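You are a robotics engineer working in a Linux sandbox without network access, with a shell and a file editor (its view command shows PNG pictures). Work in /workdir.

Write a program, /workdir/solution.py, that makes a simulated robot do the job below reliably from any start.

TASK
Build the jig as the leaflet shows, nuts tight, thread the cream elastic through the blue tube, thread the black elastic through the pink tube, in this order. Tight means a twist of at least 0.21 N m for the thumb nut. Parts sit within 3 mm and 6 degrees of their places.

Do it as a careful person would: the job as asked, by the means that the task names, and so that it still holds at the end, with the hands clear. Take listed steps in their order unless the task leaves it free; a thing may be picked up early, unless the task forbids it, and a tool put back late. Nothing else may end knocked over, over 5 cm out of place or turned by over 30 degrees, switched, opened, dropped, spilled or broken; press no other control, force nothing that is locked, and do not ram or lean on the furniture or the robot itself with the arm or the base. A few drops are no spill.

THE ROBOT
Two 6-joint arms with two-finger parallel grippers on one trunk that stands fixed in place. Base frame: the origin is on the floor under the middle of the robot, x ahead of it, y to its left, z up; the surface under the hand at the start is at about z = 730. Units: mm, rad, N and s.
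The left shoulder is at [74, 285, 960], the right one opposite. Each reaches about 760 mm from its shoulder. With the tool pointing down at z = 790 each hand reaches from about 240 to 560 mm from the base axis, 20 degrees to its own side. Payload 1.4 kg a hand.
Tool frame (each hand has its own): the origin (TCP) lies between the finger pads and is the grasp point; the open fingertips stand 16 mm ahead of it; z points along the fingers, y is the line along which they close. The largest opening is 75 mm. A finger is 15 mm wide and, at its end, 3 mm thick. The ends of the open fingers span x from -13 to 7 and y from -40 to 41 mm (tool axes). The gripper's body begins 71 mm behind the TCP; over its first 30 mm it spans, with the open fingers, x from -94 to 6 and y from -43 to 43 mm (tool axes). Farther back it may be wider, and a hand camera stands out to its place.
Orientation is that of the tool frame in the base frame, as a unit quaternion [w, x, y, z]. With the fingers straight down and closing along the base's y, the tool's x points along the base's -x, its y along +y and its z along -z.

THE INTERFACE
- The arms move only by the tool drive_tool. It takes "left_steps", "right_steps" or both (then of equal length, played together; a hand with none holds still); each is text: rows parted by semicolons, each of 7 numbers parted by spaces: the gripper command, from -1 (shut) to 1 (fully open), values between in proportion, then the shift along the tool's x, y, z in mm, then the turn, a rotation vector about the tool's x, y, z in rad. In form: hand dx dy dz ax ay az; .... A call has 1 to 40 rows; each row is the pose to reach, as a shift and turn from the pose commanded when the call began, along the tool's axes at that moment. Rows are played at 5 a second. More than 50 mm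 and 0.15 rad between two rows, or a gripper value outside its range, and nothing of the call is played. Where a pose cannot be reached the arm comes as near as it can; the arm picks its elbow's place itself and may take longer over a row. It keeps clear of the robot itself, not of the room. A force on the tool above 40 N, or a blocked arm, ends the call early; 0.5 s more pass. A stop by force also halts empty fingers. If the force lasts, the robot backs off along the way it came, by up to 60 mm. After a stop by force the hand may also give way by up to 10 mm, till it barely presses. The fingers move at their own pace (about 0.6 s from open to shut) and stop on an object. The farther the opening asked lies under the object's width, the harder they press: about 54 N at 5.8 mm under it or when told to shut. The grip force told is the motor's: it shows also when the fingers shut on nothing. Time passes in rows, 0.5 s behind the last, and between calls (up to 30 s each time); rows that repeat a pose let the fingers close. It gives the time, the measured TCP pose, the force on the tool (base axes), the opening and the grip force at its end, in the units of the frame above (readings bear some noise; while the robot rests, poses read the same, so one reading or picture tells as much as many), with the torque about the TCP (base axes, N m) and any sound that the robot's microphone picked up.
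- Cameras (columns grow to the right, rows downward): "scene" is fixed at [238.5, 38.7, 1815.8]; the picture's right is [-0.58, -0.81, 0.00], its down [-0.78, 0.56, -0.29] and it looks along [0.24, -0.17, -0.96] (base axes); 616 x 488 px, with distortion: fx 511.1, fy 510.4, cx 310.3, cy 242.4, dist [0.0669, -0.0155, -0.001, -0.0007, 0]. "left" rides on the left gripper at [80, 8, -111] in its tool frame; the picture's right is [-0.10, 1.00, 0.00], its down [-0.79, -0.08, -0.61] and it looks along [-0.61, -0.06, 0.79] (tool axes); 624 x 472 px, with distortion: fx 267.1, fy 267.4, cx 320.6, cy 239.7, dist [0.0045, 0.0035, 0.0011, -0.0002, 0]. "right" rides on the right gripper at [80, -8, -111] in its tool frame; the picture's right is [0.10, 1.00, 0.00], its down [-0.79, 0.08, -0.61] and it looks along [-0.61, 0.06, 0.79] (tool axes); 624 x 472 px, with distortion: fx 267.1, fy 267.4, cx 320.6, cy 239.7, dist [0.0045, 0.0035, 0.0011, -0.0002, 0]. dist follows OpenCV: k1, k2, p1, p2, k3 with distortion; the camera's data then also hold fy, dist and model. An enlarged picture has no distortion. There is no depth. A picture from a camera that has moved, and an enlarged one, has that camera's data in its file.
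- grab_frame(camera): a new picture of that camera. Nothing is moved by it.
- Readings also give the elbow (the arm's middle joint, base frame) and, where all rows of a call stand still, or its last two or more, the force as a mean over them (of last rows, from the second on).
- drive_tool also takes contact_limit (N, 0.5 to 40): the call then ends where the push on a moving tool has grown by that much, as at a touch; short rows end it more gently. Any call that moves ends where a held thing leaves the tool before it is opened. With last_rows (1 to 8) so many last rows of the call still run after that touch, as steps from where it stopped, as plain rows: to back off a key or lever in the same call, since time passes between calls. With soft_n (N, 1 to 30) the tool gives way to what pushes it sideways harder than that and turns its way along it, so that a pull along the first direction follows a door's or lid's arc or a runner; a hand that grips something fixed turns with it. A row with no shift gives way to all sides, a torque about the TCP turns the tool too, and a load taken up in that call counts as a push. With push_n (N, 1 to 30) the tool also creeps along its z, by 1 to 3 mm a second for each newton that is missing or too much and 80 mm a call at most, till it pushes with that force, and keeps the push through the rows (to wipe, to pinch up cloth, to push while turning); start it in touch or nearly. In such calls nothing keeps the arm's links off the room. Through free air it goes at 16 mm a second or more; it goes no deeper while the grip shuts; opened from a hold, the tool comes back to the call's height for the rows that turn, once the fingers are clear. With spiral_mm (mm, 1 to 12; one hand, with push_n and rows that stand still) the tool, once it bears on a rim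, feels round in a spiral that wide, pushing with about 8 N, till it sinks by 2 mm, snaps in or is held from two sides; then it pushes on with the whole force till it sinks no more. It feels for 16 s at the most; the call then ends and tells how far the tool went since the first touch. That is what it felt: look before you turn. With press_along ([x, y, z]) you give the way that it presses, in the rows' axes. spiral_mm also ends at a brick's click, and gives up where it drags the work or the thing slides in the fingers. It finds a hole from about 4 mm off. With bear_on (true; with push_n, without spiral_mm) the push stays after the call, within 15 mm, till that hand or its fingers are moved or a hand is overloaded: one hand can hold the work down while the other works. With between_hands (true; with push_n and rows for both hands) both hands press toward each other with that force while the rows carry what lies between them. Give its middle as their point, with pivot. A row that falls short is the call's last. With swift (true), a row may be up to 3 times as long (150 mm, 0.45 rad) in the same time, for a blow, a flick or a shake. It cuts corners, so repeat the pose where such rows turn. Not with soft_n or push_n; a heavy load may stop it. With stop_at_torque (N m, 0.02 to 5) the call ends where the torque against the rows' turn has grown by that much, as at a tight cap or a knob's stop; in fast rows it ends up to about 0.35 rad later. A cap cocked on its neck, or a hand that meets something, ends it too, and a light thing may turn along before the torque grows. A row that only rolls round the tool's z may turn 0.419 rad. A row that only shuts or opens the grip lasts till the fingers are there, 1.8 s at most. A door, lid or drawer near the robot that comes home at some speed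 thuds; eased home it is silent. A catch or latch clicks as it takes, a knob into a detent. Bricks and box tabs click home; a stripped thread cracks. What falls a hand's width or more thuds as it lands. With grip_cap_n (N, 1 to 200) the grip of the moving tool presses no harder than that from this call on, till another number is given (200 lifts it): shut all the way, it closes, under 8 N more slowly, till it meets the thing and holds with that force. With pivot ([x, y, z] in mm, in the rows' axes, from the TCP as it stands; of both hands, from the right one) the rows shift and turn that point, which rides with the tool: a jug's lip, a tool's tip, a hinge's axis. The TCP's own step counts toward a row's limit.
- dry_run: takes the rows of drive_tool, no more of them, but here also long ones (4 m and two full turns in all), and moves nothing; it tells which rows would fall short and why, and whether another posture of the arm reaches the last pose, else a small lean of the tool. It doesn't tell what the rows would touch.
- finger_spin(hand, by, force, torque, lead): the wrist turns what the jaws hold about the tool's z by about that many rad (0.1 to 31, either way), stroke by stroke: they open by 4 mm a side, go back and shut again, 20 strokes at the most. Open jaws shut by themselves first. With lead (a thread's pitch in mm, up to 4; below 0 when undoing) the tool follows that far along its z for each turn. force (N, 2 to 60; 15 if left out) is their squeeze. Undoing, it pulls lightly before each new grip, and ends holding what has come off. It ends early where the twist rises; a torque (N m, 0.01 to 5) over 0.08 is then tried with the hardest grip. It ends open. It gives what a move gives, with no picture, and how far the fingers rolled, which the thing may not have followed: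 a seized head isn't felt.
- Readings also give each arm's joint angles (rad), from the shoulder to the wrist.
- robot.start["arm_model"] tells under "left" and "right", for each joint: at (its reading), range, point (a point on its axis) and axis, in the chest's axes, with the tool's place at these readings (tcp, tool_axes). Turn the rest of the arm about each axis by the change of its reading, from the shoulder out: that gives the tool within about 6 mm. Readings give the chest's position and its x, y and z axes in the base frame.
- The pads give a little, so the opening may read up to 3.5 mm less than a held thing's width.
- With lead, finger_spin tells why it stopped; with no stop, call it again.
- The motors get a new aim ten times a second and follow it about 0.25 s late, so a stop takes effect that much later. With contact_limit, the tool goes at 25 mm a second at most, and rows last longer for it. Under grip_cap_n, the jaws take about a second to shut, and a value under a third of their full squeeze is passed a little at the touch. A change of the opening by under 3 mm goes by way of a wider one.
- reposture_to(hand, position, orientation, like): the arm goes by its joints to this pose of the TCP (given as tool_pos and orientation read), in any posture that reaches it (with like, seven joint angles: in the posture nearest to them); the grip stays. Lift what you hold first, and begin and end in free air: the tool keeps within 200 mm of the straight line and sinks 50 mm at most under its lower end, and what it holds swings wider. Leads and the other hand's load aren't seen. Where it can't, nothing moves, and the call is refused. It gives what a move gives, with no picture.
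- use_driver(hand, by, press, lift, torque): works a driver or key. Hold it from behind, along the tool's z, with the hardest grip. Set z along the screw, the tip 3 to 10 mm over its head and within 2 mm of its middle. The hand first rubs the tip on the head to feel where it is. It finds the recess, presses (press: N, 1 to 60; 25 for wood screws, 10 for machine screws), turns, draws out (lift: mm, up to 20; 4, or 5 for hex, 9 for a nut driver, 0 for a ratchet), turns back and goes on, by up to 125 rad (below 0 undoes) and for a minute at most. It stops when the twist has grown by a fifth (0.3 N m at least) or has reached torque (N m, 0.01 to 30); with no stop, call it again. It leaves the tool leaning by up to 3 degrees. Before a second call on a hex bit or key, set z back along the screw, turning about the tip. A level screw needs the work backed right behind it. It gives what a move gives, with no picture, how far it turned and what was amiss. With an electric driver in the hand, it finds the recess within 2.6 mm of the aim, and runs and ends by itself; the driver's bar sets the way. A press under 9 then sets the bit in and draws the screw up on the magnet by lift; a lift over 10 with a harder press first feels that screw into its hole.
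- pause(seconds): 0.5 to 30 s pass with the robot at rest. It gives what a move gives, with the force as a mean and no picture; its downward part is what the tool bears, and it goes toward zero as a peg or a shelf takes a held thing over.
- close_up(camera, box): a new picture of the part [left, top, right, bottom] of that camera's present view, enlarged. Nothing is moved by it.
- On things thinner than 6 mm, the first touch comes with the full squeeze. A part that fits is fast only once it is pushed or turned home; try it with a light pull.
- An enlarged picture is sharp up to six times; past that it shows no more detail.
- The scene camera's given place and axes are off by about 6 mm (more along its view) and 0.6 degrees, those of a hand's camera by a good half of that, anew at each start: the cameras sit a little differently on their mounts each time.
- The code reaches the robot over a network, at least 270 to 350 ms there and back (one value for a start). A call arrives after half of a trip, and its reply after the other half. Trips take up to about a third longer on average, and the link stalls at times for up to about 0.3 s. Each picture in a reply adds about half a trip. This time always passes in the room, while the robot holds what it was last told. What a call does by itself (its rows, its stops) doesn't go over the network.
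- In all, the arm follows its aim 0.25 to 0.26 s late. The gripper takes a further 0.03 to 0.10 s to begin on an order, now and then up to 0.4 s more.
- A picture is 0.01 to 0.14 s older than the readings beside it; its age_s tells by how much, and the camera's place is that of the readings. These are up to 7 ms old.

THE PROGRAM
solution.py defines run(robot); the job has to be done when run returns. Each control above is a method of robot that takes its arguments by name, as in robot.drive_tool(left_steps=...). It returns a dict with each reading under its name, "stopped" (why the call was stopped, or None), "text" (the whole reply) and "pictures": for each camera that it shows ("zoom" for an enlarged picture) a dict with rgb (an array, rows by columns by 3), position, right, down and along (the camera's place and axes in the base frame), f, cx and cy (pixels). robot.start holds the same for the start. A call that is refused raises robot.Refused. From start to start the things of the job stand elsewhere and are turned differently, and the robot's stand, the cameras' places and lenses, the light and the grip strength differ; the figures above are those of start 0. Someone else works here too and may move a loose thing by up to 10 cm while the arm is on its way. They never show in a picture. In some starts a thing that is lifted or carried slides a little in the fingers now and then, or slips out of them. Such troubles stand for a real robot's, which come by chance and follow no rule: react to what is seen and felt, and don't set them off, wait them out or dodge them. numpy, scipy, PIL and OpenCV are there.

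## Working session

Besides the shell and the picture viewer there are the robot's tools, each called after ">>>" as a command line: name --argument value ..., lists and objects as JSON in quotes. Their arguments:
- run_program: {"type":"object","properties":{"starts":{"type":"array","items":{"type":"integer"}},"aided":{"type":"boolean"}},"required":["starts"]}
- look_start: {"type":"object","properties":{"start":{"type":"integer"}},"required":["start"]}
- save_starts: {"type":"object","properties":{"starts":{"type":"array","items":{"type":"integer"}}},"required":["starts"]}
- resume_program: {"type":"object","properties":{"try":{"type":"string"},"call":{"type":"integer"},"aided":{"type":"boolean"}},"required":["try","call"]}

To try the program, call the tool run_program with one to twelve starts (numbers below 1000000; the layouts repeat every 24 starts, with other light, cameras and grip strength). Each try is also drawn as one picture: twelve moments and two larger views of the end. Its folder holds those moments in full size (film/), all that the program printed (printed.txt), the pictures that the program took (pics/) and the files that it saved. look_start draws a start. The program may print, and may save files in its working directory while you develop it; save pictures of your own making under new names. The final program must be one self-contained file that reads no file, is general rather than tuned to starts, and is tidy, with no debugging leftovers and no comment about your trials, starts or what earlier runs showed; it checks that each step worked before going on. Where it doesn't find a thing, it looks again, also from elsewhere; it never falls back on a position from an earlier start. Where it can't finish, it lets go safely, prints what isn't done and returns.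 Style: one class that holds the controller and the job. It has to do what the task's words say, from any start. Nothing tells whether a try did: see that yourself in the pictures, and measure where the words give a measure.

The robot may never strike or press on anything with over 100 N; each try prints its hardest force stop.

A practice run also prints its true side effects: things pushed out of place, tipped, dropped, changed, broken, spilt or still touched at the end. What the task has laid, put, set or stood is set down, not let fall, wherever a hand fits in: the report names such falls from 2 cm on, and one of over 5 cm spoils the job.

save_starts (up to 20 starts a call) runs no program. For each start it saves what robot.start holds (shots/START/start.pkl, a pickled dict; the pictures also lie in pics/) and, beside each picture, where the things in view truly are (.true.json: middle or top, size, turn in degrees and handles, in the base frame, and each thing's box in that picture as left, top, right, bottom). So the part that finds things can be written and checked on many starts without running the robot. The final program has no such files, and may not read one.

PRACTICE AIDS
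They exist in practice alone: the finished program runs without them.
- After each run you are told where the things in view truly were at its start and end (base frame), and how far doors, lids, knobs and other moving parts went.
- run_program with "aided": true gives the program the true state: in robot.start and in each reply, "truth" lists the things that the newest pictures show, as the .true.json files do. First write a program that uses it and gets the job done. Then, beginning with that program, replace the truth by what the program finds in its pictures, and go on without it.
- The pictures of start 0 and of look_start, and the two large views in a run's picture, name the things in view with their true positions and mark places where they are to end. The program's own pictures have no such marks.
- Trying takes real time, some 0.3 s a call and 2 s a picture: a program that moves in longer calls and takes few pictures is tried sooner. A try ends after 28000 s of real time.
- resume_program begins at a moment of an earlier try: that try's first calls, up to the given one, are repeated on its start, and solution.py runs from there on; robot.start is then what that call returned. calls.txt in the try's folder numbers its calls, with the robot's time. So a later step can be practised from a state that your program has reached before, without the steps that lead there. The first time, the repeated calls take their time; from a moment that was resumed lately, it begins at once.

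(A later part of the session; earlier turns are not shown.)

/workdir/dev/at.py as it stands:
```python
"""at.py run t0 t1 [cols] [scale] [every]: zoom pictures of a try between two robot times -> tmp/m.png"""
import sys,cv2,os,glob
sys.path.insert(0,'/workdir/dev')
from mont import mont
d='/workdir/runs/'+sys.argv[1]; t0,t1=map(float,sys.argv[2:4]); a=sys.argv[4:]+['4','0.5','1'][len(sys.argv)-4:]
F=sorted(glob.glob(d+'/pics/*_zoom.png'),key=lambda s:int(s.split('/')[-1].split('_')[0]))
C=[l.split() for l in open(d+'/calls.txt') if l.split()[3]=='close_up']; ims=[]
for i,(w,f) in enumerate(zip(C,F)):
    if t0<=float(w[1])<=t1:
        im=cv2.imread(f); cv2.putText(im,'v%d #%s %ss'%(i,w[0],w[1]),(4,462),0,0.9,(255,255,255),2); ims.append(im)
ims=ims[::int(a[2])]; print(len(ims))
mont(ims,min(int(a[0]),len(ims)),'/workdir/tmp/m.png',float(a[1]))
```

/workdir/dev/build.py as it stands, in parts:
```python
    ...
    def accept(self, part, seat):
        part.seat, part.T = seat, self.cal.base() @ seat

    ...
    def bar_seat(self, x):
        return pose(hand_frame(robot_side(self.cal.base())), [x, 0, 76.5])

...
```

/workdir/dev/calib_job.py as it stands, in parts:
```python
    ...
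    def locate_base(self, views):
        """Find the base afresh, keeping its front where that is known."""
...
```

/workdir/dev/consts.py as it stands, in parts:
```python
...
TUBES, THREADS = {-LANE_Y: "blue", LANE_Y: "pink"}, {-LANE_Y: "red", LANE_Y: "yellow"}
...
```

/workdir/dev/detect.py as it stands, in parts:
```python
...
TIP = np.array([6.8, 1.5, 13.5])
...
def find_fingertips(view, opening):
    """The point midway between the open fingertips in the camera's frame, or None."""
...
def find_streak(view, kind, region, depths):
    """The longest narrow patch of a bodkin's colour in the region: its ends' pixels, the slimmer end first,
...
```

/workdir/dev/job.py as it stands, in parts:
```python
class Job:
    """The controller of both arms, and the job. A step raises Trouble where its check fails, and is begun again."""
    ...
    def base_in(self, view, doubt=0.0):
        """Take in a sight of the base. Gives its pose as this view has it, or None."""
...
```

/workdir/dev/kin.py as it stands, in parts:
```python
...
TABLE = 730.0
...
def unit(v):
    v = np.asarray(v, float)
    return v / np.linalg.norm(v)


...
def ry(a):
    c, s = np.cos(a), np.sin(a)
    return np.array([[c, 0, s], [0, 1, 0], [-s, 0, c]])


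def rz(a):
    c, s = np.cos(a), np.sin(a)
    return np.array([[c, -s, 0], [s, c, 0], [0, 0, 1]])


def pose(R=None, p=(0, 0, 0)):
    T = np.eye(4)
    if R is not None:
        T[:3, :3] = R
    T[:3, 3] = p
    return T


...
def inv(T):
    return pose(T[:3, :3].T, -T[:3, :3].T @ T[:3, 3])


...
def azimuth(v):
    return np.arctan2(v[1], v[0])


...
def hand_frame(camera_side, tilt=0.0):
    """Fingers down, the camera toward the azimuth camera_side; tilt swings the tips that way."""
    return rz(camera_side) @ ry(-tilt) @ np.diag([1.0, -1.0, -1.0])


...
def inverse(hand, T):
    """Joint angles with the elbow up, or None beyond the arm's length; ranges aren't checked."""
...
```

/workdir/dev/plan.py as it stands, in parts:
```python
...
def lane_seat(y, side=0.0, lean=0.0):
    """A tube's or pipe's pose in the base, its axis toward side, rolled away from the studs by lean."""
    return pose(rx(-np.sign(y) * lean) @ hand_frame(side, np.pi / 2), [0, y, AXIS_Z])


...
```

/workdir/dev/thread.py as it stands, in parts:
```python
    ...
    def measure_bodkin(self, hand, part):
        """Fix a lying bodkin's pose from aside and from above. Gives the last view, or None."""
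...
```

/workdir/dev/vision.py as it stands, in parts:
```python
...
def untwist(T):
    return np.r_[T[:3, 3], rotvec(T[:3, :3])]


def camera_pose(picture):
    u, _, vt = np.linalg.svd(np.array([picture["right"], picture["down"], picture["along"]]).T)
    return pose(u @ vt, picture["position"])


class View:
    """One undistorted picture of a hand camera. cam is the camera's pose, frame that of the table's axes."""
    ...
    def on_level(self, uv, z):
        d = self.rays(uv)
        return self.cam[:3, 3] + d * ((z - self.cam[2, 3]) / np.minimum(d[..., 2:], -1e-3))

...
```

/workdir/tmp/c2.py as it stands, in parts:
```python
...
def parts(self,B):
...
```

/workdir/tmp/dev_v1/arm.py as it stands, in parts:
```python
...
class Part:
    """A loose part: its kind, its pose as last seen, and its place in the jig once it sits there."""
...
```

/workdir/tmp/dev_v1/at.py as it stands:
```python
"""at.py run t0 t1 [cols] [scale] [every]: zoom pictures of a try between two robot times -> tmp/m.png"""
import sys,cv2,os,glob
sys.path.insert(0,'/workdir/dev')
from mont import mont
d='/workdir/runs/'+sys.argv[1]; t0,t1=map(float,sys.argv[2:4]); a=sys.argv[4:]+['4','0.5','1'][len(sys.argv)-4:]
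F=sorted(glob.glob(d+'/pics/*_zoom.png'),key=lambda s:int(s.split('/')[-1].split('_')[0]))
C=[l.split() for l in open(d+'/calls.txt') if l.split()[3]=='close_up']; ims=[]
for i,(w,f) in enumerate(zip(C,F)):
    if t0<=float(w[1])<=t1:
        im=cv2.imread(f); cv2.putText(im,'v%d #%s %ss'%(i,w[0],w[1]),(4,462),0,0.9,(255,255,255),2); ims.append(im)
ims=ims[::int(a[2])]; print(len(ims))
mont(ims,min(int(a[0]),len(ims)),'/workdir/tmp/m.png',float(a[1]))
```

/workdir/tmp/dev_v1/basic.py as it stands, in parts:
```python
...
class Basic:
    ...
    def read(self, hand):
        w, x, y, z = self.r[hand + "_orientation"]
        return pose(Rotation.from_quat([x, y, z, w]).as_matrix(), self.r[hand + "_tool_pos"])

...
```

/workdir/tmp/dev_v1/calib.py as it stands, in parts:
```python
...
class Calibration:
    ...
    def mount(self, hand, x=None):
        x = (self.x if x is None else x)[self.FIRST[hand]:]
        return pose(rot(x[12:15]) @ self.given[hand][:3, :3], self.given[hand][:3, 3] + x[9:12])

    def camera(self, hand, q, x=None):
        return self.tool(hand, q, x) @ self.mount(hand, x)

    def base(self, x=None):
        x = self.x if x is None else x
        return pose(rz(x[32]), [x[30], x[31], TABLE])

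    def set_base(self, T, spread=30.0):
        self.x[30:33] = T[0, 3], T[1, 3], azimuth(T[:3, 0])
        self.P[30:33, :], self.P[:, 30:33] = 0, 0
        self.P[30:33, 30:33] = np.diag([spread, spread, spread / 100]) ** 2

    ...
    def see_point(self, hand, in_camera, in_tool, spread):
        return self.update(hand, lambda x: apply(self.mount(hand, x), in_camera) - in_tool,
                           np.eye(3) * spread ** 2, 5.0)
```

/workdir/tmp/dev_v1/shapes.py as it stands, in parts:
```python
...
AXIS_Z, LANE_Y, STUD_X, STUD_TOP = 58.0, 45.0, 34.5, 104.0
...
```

View /workdir/tmp/m1.png

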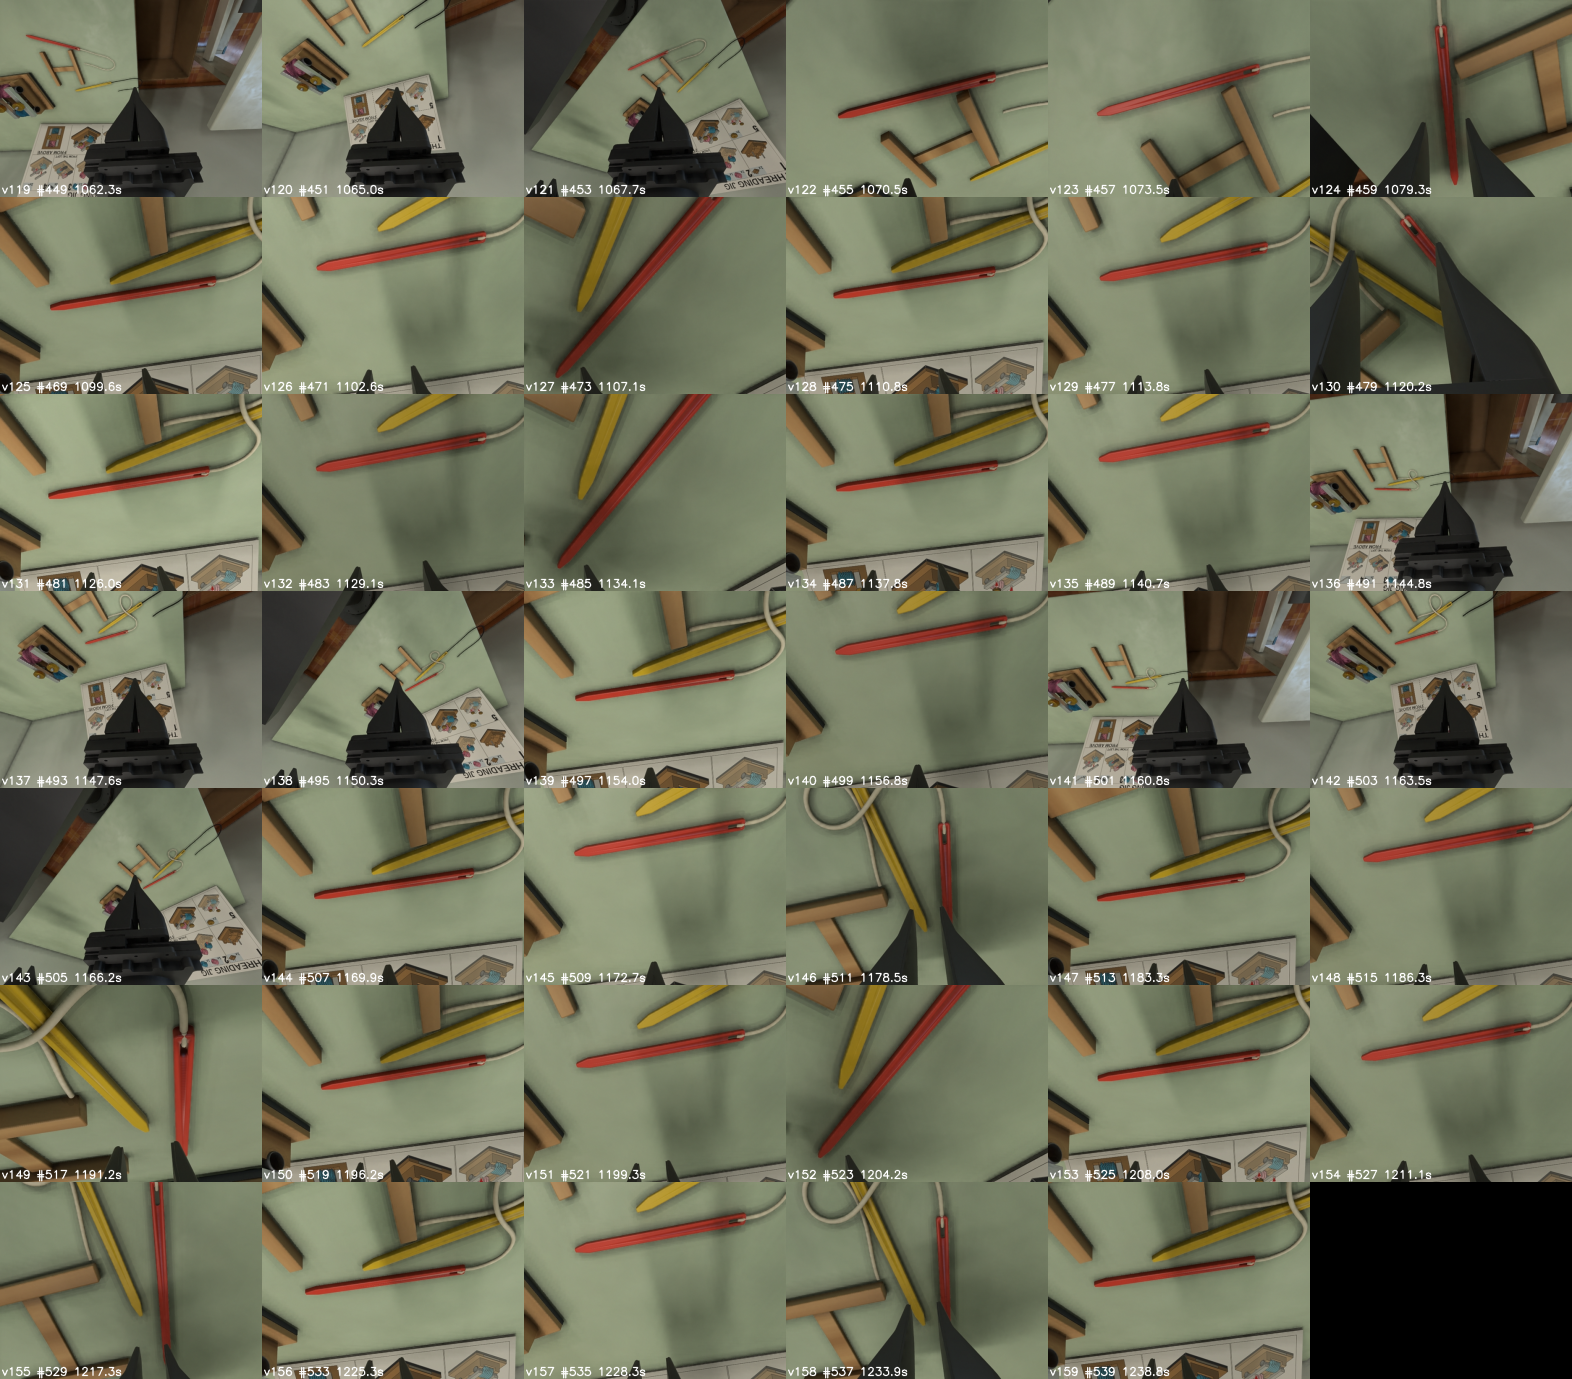

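View /workdir/tmp/m.png

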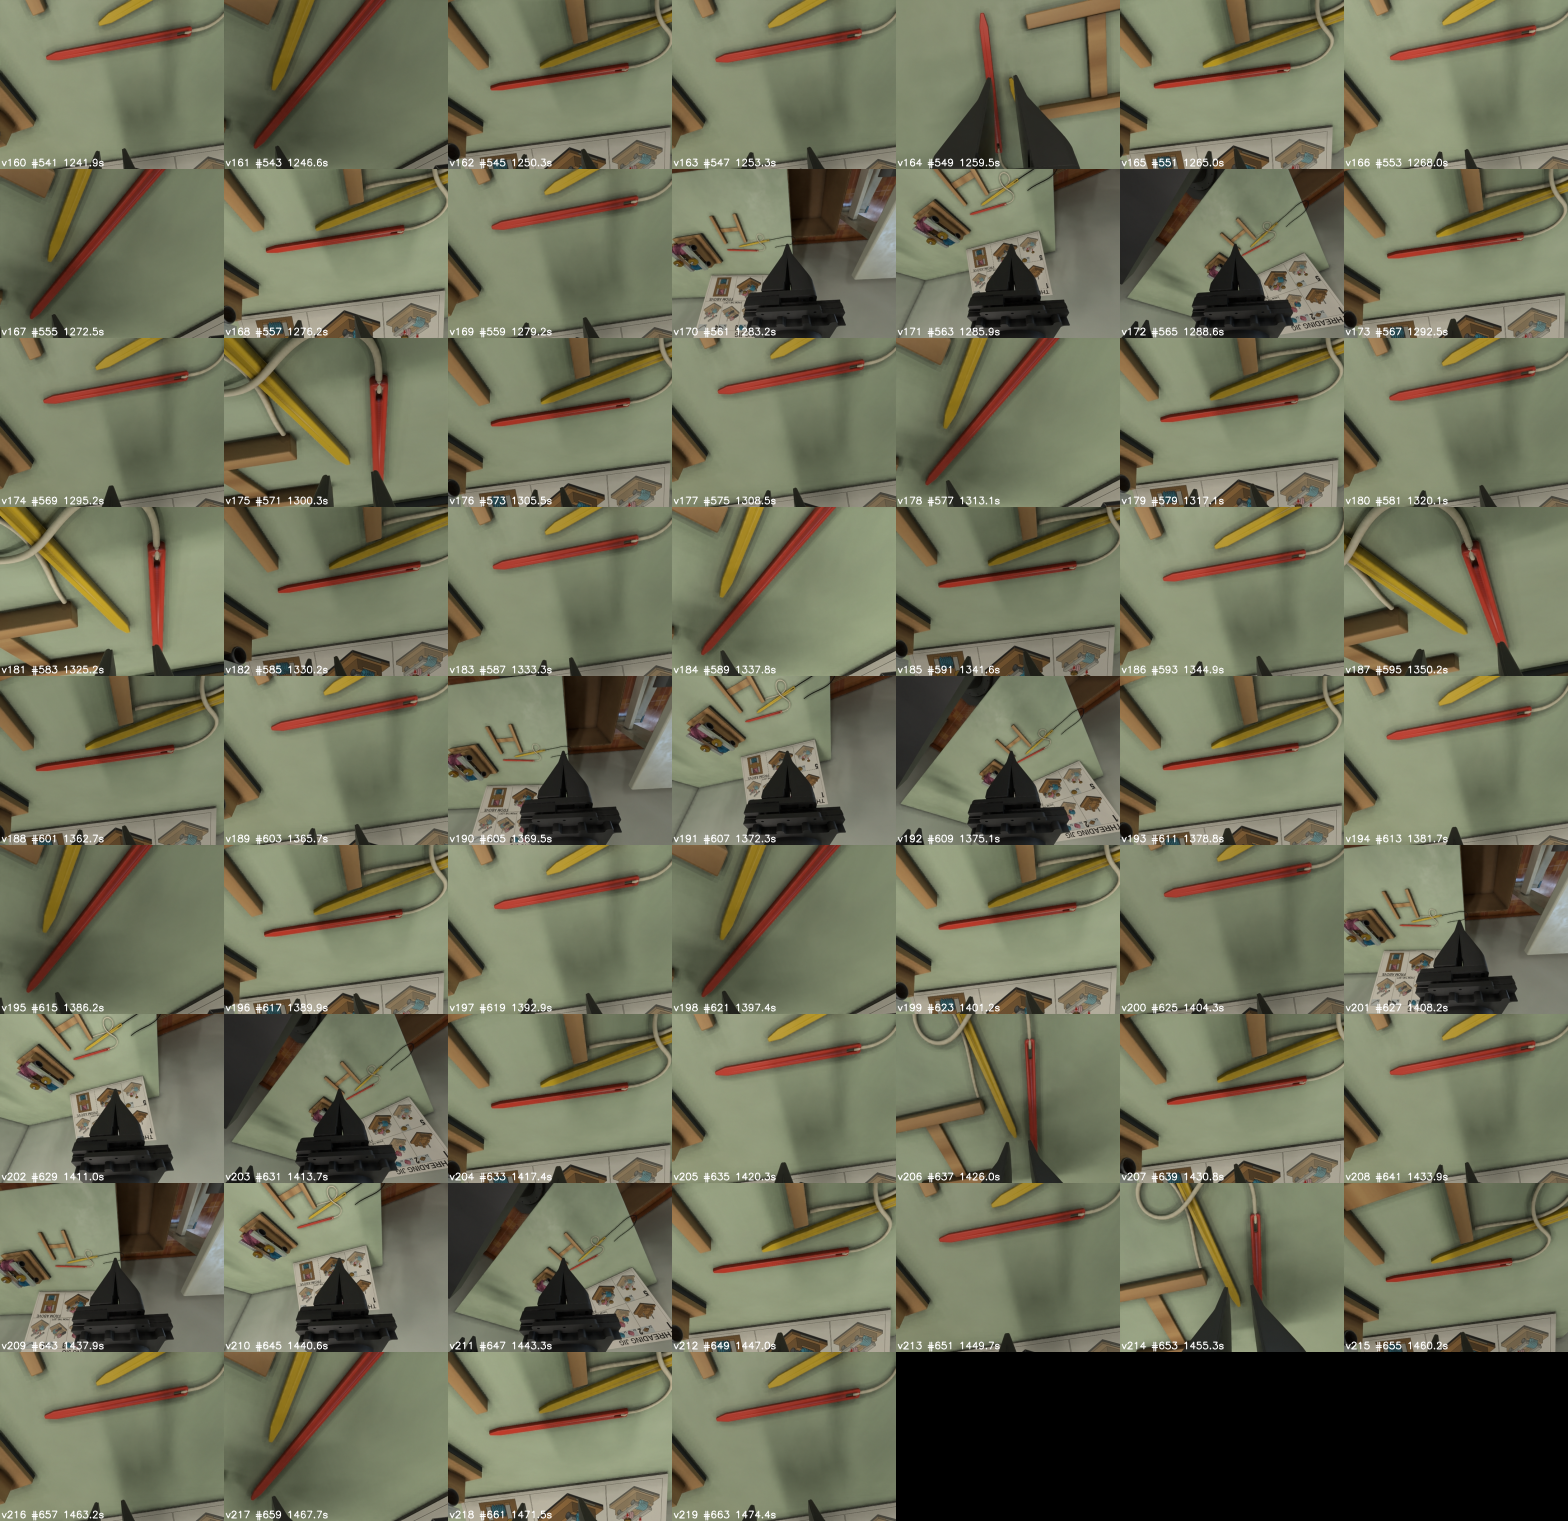

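>>> save_starts --starts '[72]'

```text
shots/72: start.pkl, pics/000_scene.true.json, pics/000_right.true.json, pics/000_left.true.json
```

```bash
cd /workdir; cat dev/calib.py; sed -n '/^def find_streak/,$p' dev/detect.py; ls runs/043_start72/pics | sed -n 1,8p; cat $(ls runs/043_start72/pics/*_zoom.json | sed -n 120p); python3 dev/at.py 043_start72 985 1063 6 0.36
```

```text
# ---------------------------------------------------------------- self-calibration

class Calibration:
    """Kalman filter over each arm's joint offsets, sag and camera mount, the jig base's place, and how
    far the left shoulder lies off.

    The base stands level on the table, so every sight of it tells how the camera truly lies.
    """

    FIRST = {"right": 0, "left": 15}
    SPREAD = np.r_[np.radians([1.2, 1.2, 1.2, 3.0, 2.0, 4.0]), np.radians([0.5, 0.5, 0.3]),
                   [3.5] * 3, np.radians([0.35] * 3)]
    PLAY = np.radians([0.15, 0.15, 0.15, 0.25, 0.25, 0.3])

    def __init__(self, mounts):
        self.given = mounts
        self.x = np.zeros(35)
        self.P = np.diag(np.r_[self.SPREAD, self.SPREAD, 1e3, 1e3, 3.0, 5.0, 5.0] ** 2)

    def offsets(self, hand, q, x=None):
        x = (self.x if x is None else x)[self.FIRST[hand]:]
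        hand_arm = np.cos(q[1] + q[2] + q[3] - np.pi / 2) * np.sin(q[4])
        fore_arm = 0.7 * np.cos(q[1] + q[2] - np.pi / 2 - FORE_BEND) + 0.3 * hand_arm
        return x[:6] + np.r_[0, x[6:9] * [0.9 * np.sin(q[1]) + 0.6 * fore_arm, fore_arm, hand_arm], 0, 0]

    def stand(self, hand, x=None):
        return np.r_[(self.x if x is None else x)[33:], 0] * (hand == "left")

    def tool(self, hand, q, x=None):
        """The true tool pose at these joint readings."""
        return moved(forward(hand, q + self.offsets(hand, q, x)), self.stand(hand, x))

    def readings(self, hand, T):
        """The joint readings at which the tool truly has this pose, or None."""
        q = inverse(hand, moved(T, -self.stand(hand)))
        return None if q is None else q - self.offsets(hand, q - self.offsets(hand, q))

    def mount(self, hand, x=None):
        x = (self.x if x is None else x)[self.FIRST[hand]:]
        return pose(rot(x[12:15]) @ self.given[hand][:3, :3], self.given[hand][:3, 3] + x[9:12])

    def camera(self, hand, q, x=None):
        return self.tool(hand, q, x) @ self.mount(hand, x)

    def base(self, x=None):
        x = self.x if x is None else x
        return pose(rz(x[32]), [x[30], x[31], TABLE])

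    def set_base(self, T, spread=30.0):
        self.x[30:33] = T[0, 3], T[1, 3], azimuth(T[:3, 0])
        self.P[30:33, :], self.P[:, 30:33] = 0, 0
        self.P[30:33, 30:33] = np.diag([spread, spread, spread / 100]) ** 2

    def update(self, hand, misfit, noise, gate):
        """Take in one observation, unless it lies more than gate standard deviations off."""
        x, first = self.x.copy(), self.FIRST[hand]
        for _ in range(3):
            r, J = misfit(x), np.zeros((len(noise), 35))
            for i in [*range(first, first + 15), *range(30, 35)]:
                J[:, i] = (misfit(x + 1e-4 * np.eye(35)[i]) - r) / 1e-4
            spin = J[:, first:first + 6] * self.PLAY
            S = J @ self.P @ J.T + noise + spin @ spin.T
            surprise = r + J @ (self.x - x)
            K = self.P @ J.T @ np.linalg.inv(S)
            x = self.x - K @ surprise
        distance = np.sqrt(surprise @ np.linalg.solve(S, surprise))
        if distance < gate:
            self.x, self.P = x, self.P - K @ S @ K.T
        return distance

    def see_base(self, view, fit):
        seen = inv(view.cam) @ fit.T
        noise = np.linalg.inv(fit.information / 4 + 1e-4 * np.eye(6))
        noise += np.diag([0.3] * 3 + [0.001] * 3) ** 2
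        return self.update(
            view.hand, lambda x: untwist(inv(seen) @ inv(self.camera(view.hand, view.joints, x)) @ self.base(x)),
            noise, 7.0)

    def see_point(self, hand, in_camera, in_tool, spread):
        return self.update(hand, lambda x: apply(self.mount(hand, x), in_camera) - in_tool,
                           np.eye(3) * spread ** 2, 5.0)
def find_streak(view, kind, region, depths):
    """The longest narrow patch of a bodkin's colour in the region: its ends' pixels, the slimmer end first,
    and how much slimmer (mm) that is. None where there is none."""
    scale = view.f / np.mean(depths)
    mask = ((view.colour(kind) > 0.5) & (view.own == 0)).astype(np.uint8)
    mask = cv2.morphologyEx(mask, cv2.MORPH_CLOSE, np.ones((3, 3), np.uint8))
    disc = cv2.getStructuringElement(cv2.MORPH_ELLIPSE, (int(17 * view.f / np.min(depths)) | 1,) * 2)
    mask &= region & ~cv2.dilate(cv2.morphologyEx(mask, cv2.MORPH_OPEN, disc), np.ones((5, 5), np.uint8)).astype(bool)
    count, label, stats, _ = cv2.connectedComponentsWithStats(mask)
    patches = [np.argwhere(label == i)[:, ::-1] / scale for i in range(1, count) if stats[i, 4] > 6 * scale ** 2 + 3]
    narrow = [p for p in patches
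              if len(p) > 50 * scale ** 2 and 0.6 < np.sqrt(np.linalg.eigvalsh(np.cov(p.T))[0]) < 4.5]
    if not narrow:
        return None
    points = max(narrow, key=len)
    for _ in range(2):
        middle, axes = points.mean(0), np.linalg.eigh(np.cov(points.T))[1]
        span = np.ptp((points - middle) @ axes[:, 1]) / 2
        points = np.vstack([p for p in patches if np.abs((p - middle) @ axes[:, 0]).mean() < 4.5
                            and np.abs((p - middle) @ axes[:, 1]).min() < span + 20])
    across, along = ((points - middle) @ axes).T
    ends = np.array([along.min(), along.max()])
    widths = [np.ptp(across[np.abs(along - end) < 5]) for end in ends]
    pixels = scale * (middle + ends[:, None] * axes[:, 1])
    return pixels[np.argsort(widths)], abs(widths[0] - widths[1])


def fit_bodkin(sightings, guess, spread, pivot=0.0, others=(), doubt=0.3, ends=2):
    """The bodkin's pose from its streaks, given as view and end pixels, and its misfit (mm).

    spread bounds the shift (mm) and the pitch and yaw (rad) about the point pivot on its length,
    doubt the error of each camera's place. Of the tip and the rear, only the first ends count as
    free to be seen; an end that runs out of sight tells only the streak's line.
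    """
    tips = np.array([[74.0, 0, 0], [-75.0, 0, 0]])
    spread = np.r_[spread, [doubt] * 3 * len(sightings)]

    def placed(d):
        return guess @ pose(rz(d[4]) @ ry(d[3]), d[:3] + [pivot, 0, 0]) @ pose(None, [-pivot, 0, 0])

    rules = []
    for i, (view, pixels) in enumerate(sightings):
        drawn = view.project(apply(guess, tips))
        pixels = pixels if (pixels[0] - pixels[1]) @ (drawn[0] - drawn[1]) > 0 else pixels[::-1]
        eye, rays = view.cam[:3, 3], [unit(r) for r in view.rays(pixels)]
        normal = unit(np.cross(*rays))
        for k, (tip, ray, end) in enumerate(zip(tips, rays, pixels)):
            spot = np.linalg.lstsq(np.column_stack([guess[:3, 0], -ray]), eye - guess[:3, 3], rcond=None)[0][0]
            rules.append(([np.clip(spot, -75, 75), 0, 0], i, normal / 0.6))
            beyond = apply(guess, [[spot + np.sign(tip[0]) * 5, 0, 0]])
            hidden = any(s.hides(apply(inv(T), beyond), apply(inv(T), eye), -3)[0] for s, T in others)
            if k < ends and view.open_at(end + 6 * unit(end - pixels[1 - k])) and not hidden:
                rules.append((tip, i, np.cross(normal, ray)))

    def misfit(d):
        T, eyes = placed(d), [view.cam[:3, 3] for view, _ in sightings] + d[5:].reshape(-1, 3)
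        return np.r_[[(apply(T, point) - eyes[i]) @ weight for point, i, weight in rules], d / spread]

    found = least_squares(misfit, np.zeros(len(spread)), loss="soft_l1", f_scale=2.0, x_scale=spread)
    return placed(found.x), 0.6 * np.abs(found.fun[:len(rules)]).max()


def strand_across(view, kind, end, radii, droop=0.0):
    """How clearly, least first, that bodkin's elastic crosses each of the half rings ahead of the pose end."""
    clear = []
    for r in radii:
        uv = view.project(apply(end, [r * (heading(a) - droop * UP) for a in np.arange(-1.35, 1.35, 0.5 / r)]))
        profile, seen = view.at(view.log, uv) * (1 if kind == "red" else -1), view.open_at(uv)
        before, after = (np.maximum(profile[7:-7] - beside, 0) for beside in (profile[:-14], profile[14:]))
        clear.append(np.sqrt(np.max((before * after).sum(1) * seen[:-14] * seen[14:], initial=0)))
    return sorted(clear)


def tip_ahead(view, kind, T, streak):
    """Evidence that the bodkin's tip is at T's +x end: the tip is slimmer, and the elastic leaves the other end."""
    pixels, slimmer = streak
    drawn = view.project(apply(T, [[75, 0, 0], [-75, 0, 0]]))
    signs = (1, -1) if (pixels[0] - pixels[1]) @ (drawn[0] - drawn[1]) > 0 else (-1, 1)
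    evidence, shown = 0.0, 0
    for pixel, sign in zip(pixels, signs):
        end = pose(T[:3, :3] @ rz(np.pi * (sign < 0)), view.on_level(pixel, apply(T, [75 * sign, 0, 0])[2]))
        if view.open_at(view.project(apply(end, [[0, 0, 0], [8, 0, 0]]))).all():
            evidence += sign * (2 - 4 * ramp(strand_across(view, kind, end, (8, 11, 14))[1], 0.1, 0.6))
            shown += 1
    return evidence + (shown == 2) * signs[0] * min(slimmer, 4) * unit(view.cam[:3, 3] - T[:3, 3])[2]
000_left.json
000_left.png
000_right.json
000_right.png
000_scene.json
000_scene.png
001_scene.json
001_scene.png
{"position": [260.1, 308.9, 1113.6], "right": [0.0469, 0.9989, -0.0101], "down": [0.834, -0.0336, 0.5508], "along": [0.5498, -0.0343, -0.8346], "f": 268.5, "cx": 319.9, "cy": 239.8, "age_s": 0.08}12
```

View /workdir/tmp/m.png

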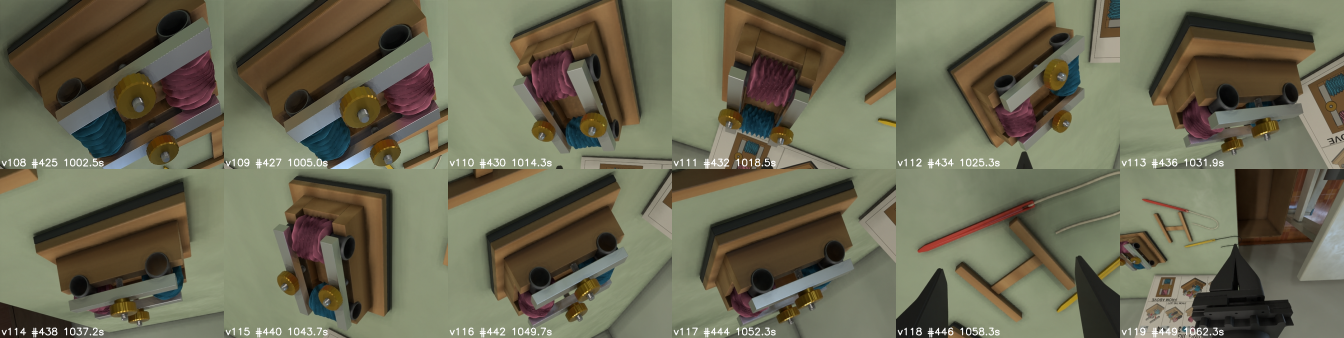

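```bash
cd /workdir; cat > tmp/d1.py <<'E'
exec(open('/workdir/dev/off.py').read())
def say(*a): print('   ',*[np.round(x[:3,3],1) if isinstance(x,np.ndarray) and x.shape==(4,4) else np.round(x,2) if not isinstance(x,str) else x for x in a])
RUN='043_start72'
class R: start=pickle.load(open('/workdir/shots/72/start.pkl','rb'))
job=Job(R)
def pv(n,hand,width):
    f=sorted(glob.glob('/workdir/runs/%s/pics/*_zoom.png'%RUN),key=lambda s:int(s.split('/')[-1].split('_')[0]))[n]
    p=json.load(open(f[:-4]+'.json')); p['rgb']=cv2.imread(f)[...,::-1].copy()
    q=inverse(hand,camera_pose(p)@inv(job.cal.given[hand]))
    v=View(p,hand,q,width,job.cal.mount(hand),job.cal.camera(hand,q),job.tint[hand],job.frame)
    if job.tint[hand] is None: job.tint[hand]=v.table
    return v
views=[pv(n,'right',0) for n in range(4)]
job.locate_base(views)
for n in range(4,10): print(n, job.base_in(pv(n,'right',0),1.0 if n<7 else .4) is not None)
job.calibrated['right']=True
v=pv(10,'right',75); pt=find_fingertips(v,75); print('tips',pt, pt is not None and job.cal.see_point('right',pt,TIP*[1,0,1],.5))
print('base',job.cal.base()[:3,3])
job.cal.set_base(pose(rz(np.radians(94)),[474,-126,730]),30)
for y in TUBES:
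    for k in (TUBES[y],'pipe'):
        p=Part(k,np.eye(4)); job.parts.append(p); job.accept(p,lane_seat(y))
for x in (STUD_X,-STUD_X):
    p=Part('bar',np.eye(4)); job.parts.append(p); job.accept(p,job.bar_seat(x))
    p=Part('nut',np.eye(4)); job.parts.append(p); job.accept(p,pose(hand_frame(0)@ry(np.pi),[x,0,89.7]))
for n in (109,108,107,106,105,104,109,108): print(n,job.base_in(pv(n,'right',54),1.0) is not None,job.cal.base()[:3,3])
seen=0
for n in range(110,118):
    v=pv(n,'left',0); b=job.base_in(v,1.0 if seen<3 else .4); seen+=b is not None
    print(n,None if b is None else (untwist(inv(job.cal.base())@b)*[1,1,1,57,57,57]).round(1),np.degrees(job.cal.x[15:21]).round(1),job.cal.x[24:27].round(1))
job.calibrated['left']=True
v=pv(118,'left',75); pt=find_fingertips(v,75); print('tips',pt, pt is not None and job.cal.see_point('left',pt,TIP*[1,0,1],.5), job.cal.x[24:27].round(1), job.cal.x[33:])
def measure(part,ns,w=26):
    it=iter(ns); job.viewpoint=lambda *a,**k: None
    def look(*a,**k):
        v=pv(next(it),'left',w); V.append(v); print('  eye',v.cam[:3,3].round(),'elev',np.degrees(np.arcsin(unit(v.cam[:3,3]-part.T[:3,3])[2])).round()); return v
    job.look=look
    r=job.measure_bodkin('left',part); print(' ->',r is not None,part.T[:3,3].round(1),np.degrees([azimuth(part.T[:3,0]),part.T[2,0]]).round(1))
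V=[]
part=Part('red',pose(rz(np.radians(-108)),[303,64,733])); measure(part,(122,123),0)
for ns in ((125,126),(128,129),(139,140),(144,145),(147,148)):
    part=Part('red',pose(rz(np.radians(-80)),[500,110,733])); measure(part,ns)
E
python3 tmp/d1.py
```

```text
4 True
5 True
6 True
7 True
8 True
9 True
tips [  2.62 -17.03 149.83] 1.5887326999024771
base [ 521.89 -174.06  730.  ]
109 True [ 462.48 -127.79  730.  ]
108 True [ 462.25 -127.31  730.  ]
107 True [ 461.7  -126.89  730.  ]
106 True [ 461.42 -126.75  730.  ]
105 True [ 461.33 -126.67  730.  ]
104 True [ 461.29 -126.63  730.  ]
109 True [ 461.33 -126.97  730.  ]
108 True [ 461.22 -127.18  730.  ]
110 [ 0.2 -0.  -0.3  0.2 -0.   0. ] [ 2.1 -0.4  0.2 -2.6  1.1 -0.2] [ 3.1 -1.  -0. ]
111 [-0.1 -0.9  0.7 -0.2  0.1  0. ] [ 1.9 -0.2 -0.1 -2.6  0.6 -0.6] [ 3.5 -1.3 -0.8]
112 [ -0.   -0.  -24.5  -0.1   1.    0. ] [ 1.9 -0.2 -0.1 -2.6  0.6 -0.6] [ 3.5 -1.3 -0.8]
113 [-0.1  0.6 -0.6  0.2  0.1  0. ] [ 1.9 -0.1 -0.4 -2.7  0.4 -1.3] [ 2.8 -1.4  0. ]
114 [-1.7  1.1  0.6 -0.   0.7 -0.3] [ 1.8 -0.2 -0.2 -2.8  0.4 -1.3] [ 2.8 -0.9 -0.4]
115 [ 2.  -0.1  0.5 -0.7 -0.5 -0.1] [ 1.9  0.   0.7 -3.8  0.4 -1.1] [-0.8 -4.  -2.2]
116 [-0.8  1.  -3.   0.2  0.2  0. ] [ 2.   0.3  0.1 -3.6  0.3 -1.2] [-1.  -3.3 -2.4]
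117 [-2.1  2.2 -1.4  0.3 -0.2 -0. ] [ 2.   0.3  0.1 -3.7  0.3 -1.1] [-0.9 -3.5 -2.7]
tips [  0.53 -17.29 145.83] 2.8844591870291127 [ 1.5 -1.7 -1.2] [-6.08 -3.73]
  eye [176. 123. 921.] elev 53.0
    bodkin [301.5  51.  734.4] [-109.93    0.37] misfit 0.02 slimmer 7.66
  eye [279.  69. 965.] elev 83.0
    bodkin [300.7  52.4 735.5] [-110.15    0.63] misfit 0.3 slimmer 15.63
 -> True [301.2  51.8 732.5] [-109.9    0. ]
  eye [310.  93. 874.] elev 36.0
    bodkin [506.7  56.1 720.5] [-93.36  -3.47] misfit 0.12 slimmer 1.26
  eye [405.  77. 946.] elev 65.0
    bodkin [489.4  64.7 720.9] [-98.1    0.09] misfit 2.08 slimmer 9.0
 -> True [479.6  67.4 732.5] [-98.  -0.]
  eye [314.  97. 878.] elev 38.0
    bodkin [504.9  56.4 721.2] [-92.88  -3.94] misfit 0.12 slimmer 1.36
  eye [405.  76. 944.] elev 66.0
    bodkin [488.7  64.5 722.7] [-99.11   1.  ] misfit 2.34 slimmer 9.1
 -> True [481.   66.2 732.5] [-98.6   0. ]
  eye [310.  99. 876.] elev 37.0
    bodkin [504.1  57.8 722.5] [-93.15  -3.55] misfit 0.11 slimmer 1.95
  eye [408.  81. 937.] elev 65.0
 -> False [504.1  57.8 722.5] [-93.1  -3.5]
  eye [310.  99. 875.] elev 37.0
    bodkin [504.4  58.  722.1] [-93.03  -3.6 ] misfit 0.11 slimmer 1.94
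  eye [408.  80. 941.] elev 66.0
    bodkin [480.   59.8 736. ] [-77.64 -14.95] misfit 38.48 slimmer 7.1
 -> False [472.   57.2 755.1] [-73.8 -17.3]
  eye [297. 106. 877.] elev 35.0
    bodkin [502.6  54.5 723.4] [-87.65  -7.34] misfit 0.11 slimmer 0.43
  eye [407.  78. 941.] elev 66.0
    bodkin [489.8  65.5 717.8] [-97.09  -0.67] misfit 12.91 slimmer 7.52
 -> False [477.6  69.1 732.5] [-97.5   0. ]
```

```bash
cd /workdir; sed -i '/^V=\[\]/,$d' tmp/d1.py; cat > tmp/d2.py <<'E'
exec(open('/workdir/tmp/d1.py').read())
for n in (119,120,121,122,123,124,125,126,127,128,129,136,137,138,139,140,144,145,146,149,155,158,164,175,187):
    v=pv(n,'left',26 if n not in (119,120,121,122,123,136,137,138,139,140,144,145) else 0)
    st=find_streak(v,'red',np.ones(v.own.shape,bool),max(v.cam[2,3]-TABLE+30,80))
    if st is None: print(n,None); continue
    e=sorted(v.on_level(st[0],TABLE+3.5),key=lambda p:p[1])
    print(n,'eye',v.cam[:3,3].round(),'q',np.degrees(v.joints).round(),'tip',e[0][:2].round(1),'rear',e[1][:2].round(1),'len',np.linalg.norm(e[0]-e[1]).round(1))
for n in range(110,119): print(n,np.degrees(pv(n,'left',0).joints).round())
E
python3 tmp/d2.py | tail -36
```

```text
117 [-2.1  2.2 -1.4  0.3 -0.2 -0. ] [ 2.   0.3  0.1 -3.7  0.3 -1.1] [-0.9 -3.5 -2.7]
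tips [  0.53 -17.29 145.83] 2.8844591870291127 [ 1.5 -1.7 -1.2] [-6.08 -3.73]
119 eye [ 260.  299. 1107.] q [-1. 14. 87. 84. 90.  2.] tip [272.2 -14.2] rear [320.6 116.7] len 139.5
120 None
121 eye [ 232.  175. 1106.] q [35. 14. 85. 83. 90. -1.] tip [276.  -12.2] rear [323.7 116.6] len 137.3
122 eye [176. 123. 921.] q [ 46.   7. 128.  24.  97.  18.] tip [277.1 -19.7] rear [327.5 121.5] len 149.9
123 eye [279.  69. 965.] q [39. 46. 73. 70. 89. 14.] tip [274.9 -17.4] rear [326.7 124.2] len 150.8
124 eye [341. 146. 895.] q [ 46.  32. 111.  40.  90. -61.] tip [275.2 -19.5] rear [327.8 121.4] len 150.4
125 eye [310.  93. 874.] q [ 33.  26. 112.   9. 103.  19.] tip [478.5 -18.8] rear [499.2 128.3] len 148.6
126 eye [405.  77. 946.] q [27. 67. 30. 78. 93. 17.] tip [452.4   2.3] rear [473.9 139.4] len 138.8
127 eye [420. 114. 864.] q [ 33.  56.  68.  46.  81. -28.] tip [479.4 -22. ] rear [500.9 115.9] len 139.5
128 eye [314.  97. 878.] q [ 32.  25. 113.   7. 103.  18.] tip [478.7 -17.8] rear [499.1 129.2] len 148.3
129 eye [405.  76. 944.] q [27. 67. 30. 77. 93. 17.] tip [456.8  -0.8] rear [478.3 137.9] len 140.4
136 eye [ 256.  303. 1107.] q [-1. 12. 88. 84. 89. -0.] tip [473.6 -10.5] rear [493.8 123.3] len 135.3
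137 eye [ 337.  216. 1079.] q [15. 23. 72. 69. 89.  0.] tip [479.  -13.3] rear [499.4 123. ] len 137.8
138 eye [ 232.  175. 1103.] q [35. 14. 86. 82. 89. -1.] tip [479.3   7.2] rear [496.9 124.4] len 118.5
139 eye [310.  99. 876.] q [ 32.  24. 114.   7. 104.  19.] tip [479.3 -15.7] rear [499.4 130.8] len 147.8
140 eye [408.  81. 937.] q [26. 70. 26. 80. 93. 17.] tip [437.8  12.5] rear [458.7 142.6] len 131.7
144 eye [310.  99. 875.] q [ 32.  25. 114.   7. 104.  19.] tip [479.1 -15.5] rear [499.2 130.9] len 147.8
145 eye [408.  80. 941.] q [26. 69. 28. 78. 93. 17.] tip [445.8   6.8] rear [467.  140.8] len 135.7
146 eye [495. 164. 897.] q [ 30.  58.  62.  62.  90. -66.] tip [491.8  64. ] rear [502.  127.7] len 64.5
149 eye [511. 265. 823.] q [ 10.  49.  82.  49.  51. -85.] tip [485.4  15.6] rear [503.4 135.9] len 121.6
155 eye [490. 117. 908.] q [ 34.  63.  50.  68.  90. -61.] tip [480.7 -10.6] rear [502.2 125.4] len 137.7
158 eye [496. 163. 897.] q [ 30.  59.  62.  62.  90. -66.] tip [491.9  63.7] rear [502.  128.2] len 65.3
164 eye [459.  -1. 919.] q [ 19.  53.  78.  48.  73. 104.] tip [481.4 -18.3] rear [499.5 128.7] len 148.2
175 eye [513. 266. 823.] q [ 10.  50.  81.  49.  51. -85.] tip [486.2  19.1] rear [503.7 135.8] len 118.0
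187 eye [539. 257. 823.] q [ 10.  56.  69.  61.  51. -95.] tip [486.8  22.5] rear [503.6 135.4] len 114.2
110 [42. 35. 74. 42. 85. 31.]
111 [ 58.  41.  67.  53. 122.  80.]
112 [ 61.  30.  97.  21. 112. -47.]
113 [ 49.  14. 137. -28.  95.  -8.]
114 [ 17.  50.  64.  56.  33. -77.]
115 [ 29.  -9. 118.  32.  72.  43.]
116 [  6. -36. 155.  15.  46. -59.]
117 [ 23. -13. 166. -31.  60. -35.]
118 [ 35.  18. 101.  64.  89.  -0.]
```

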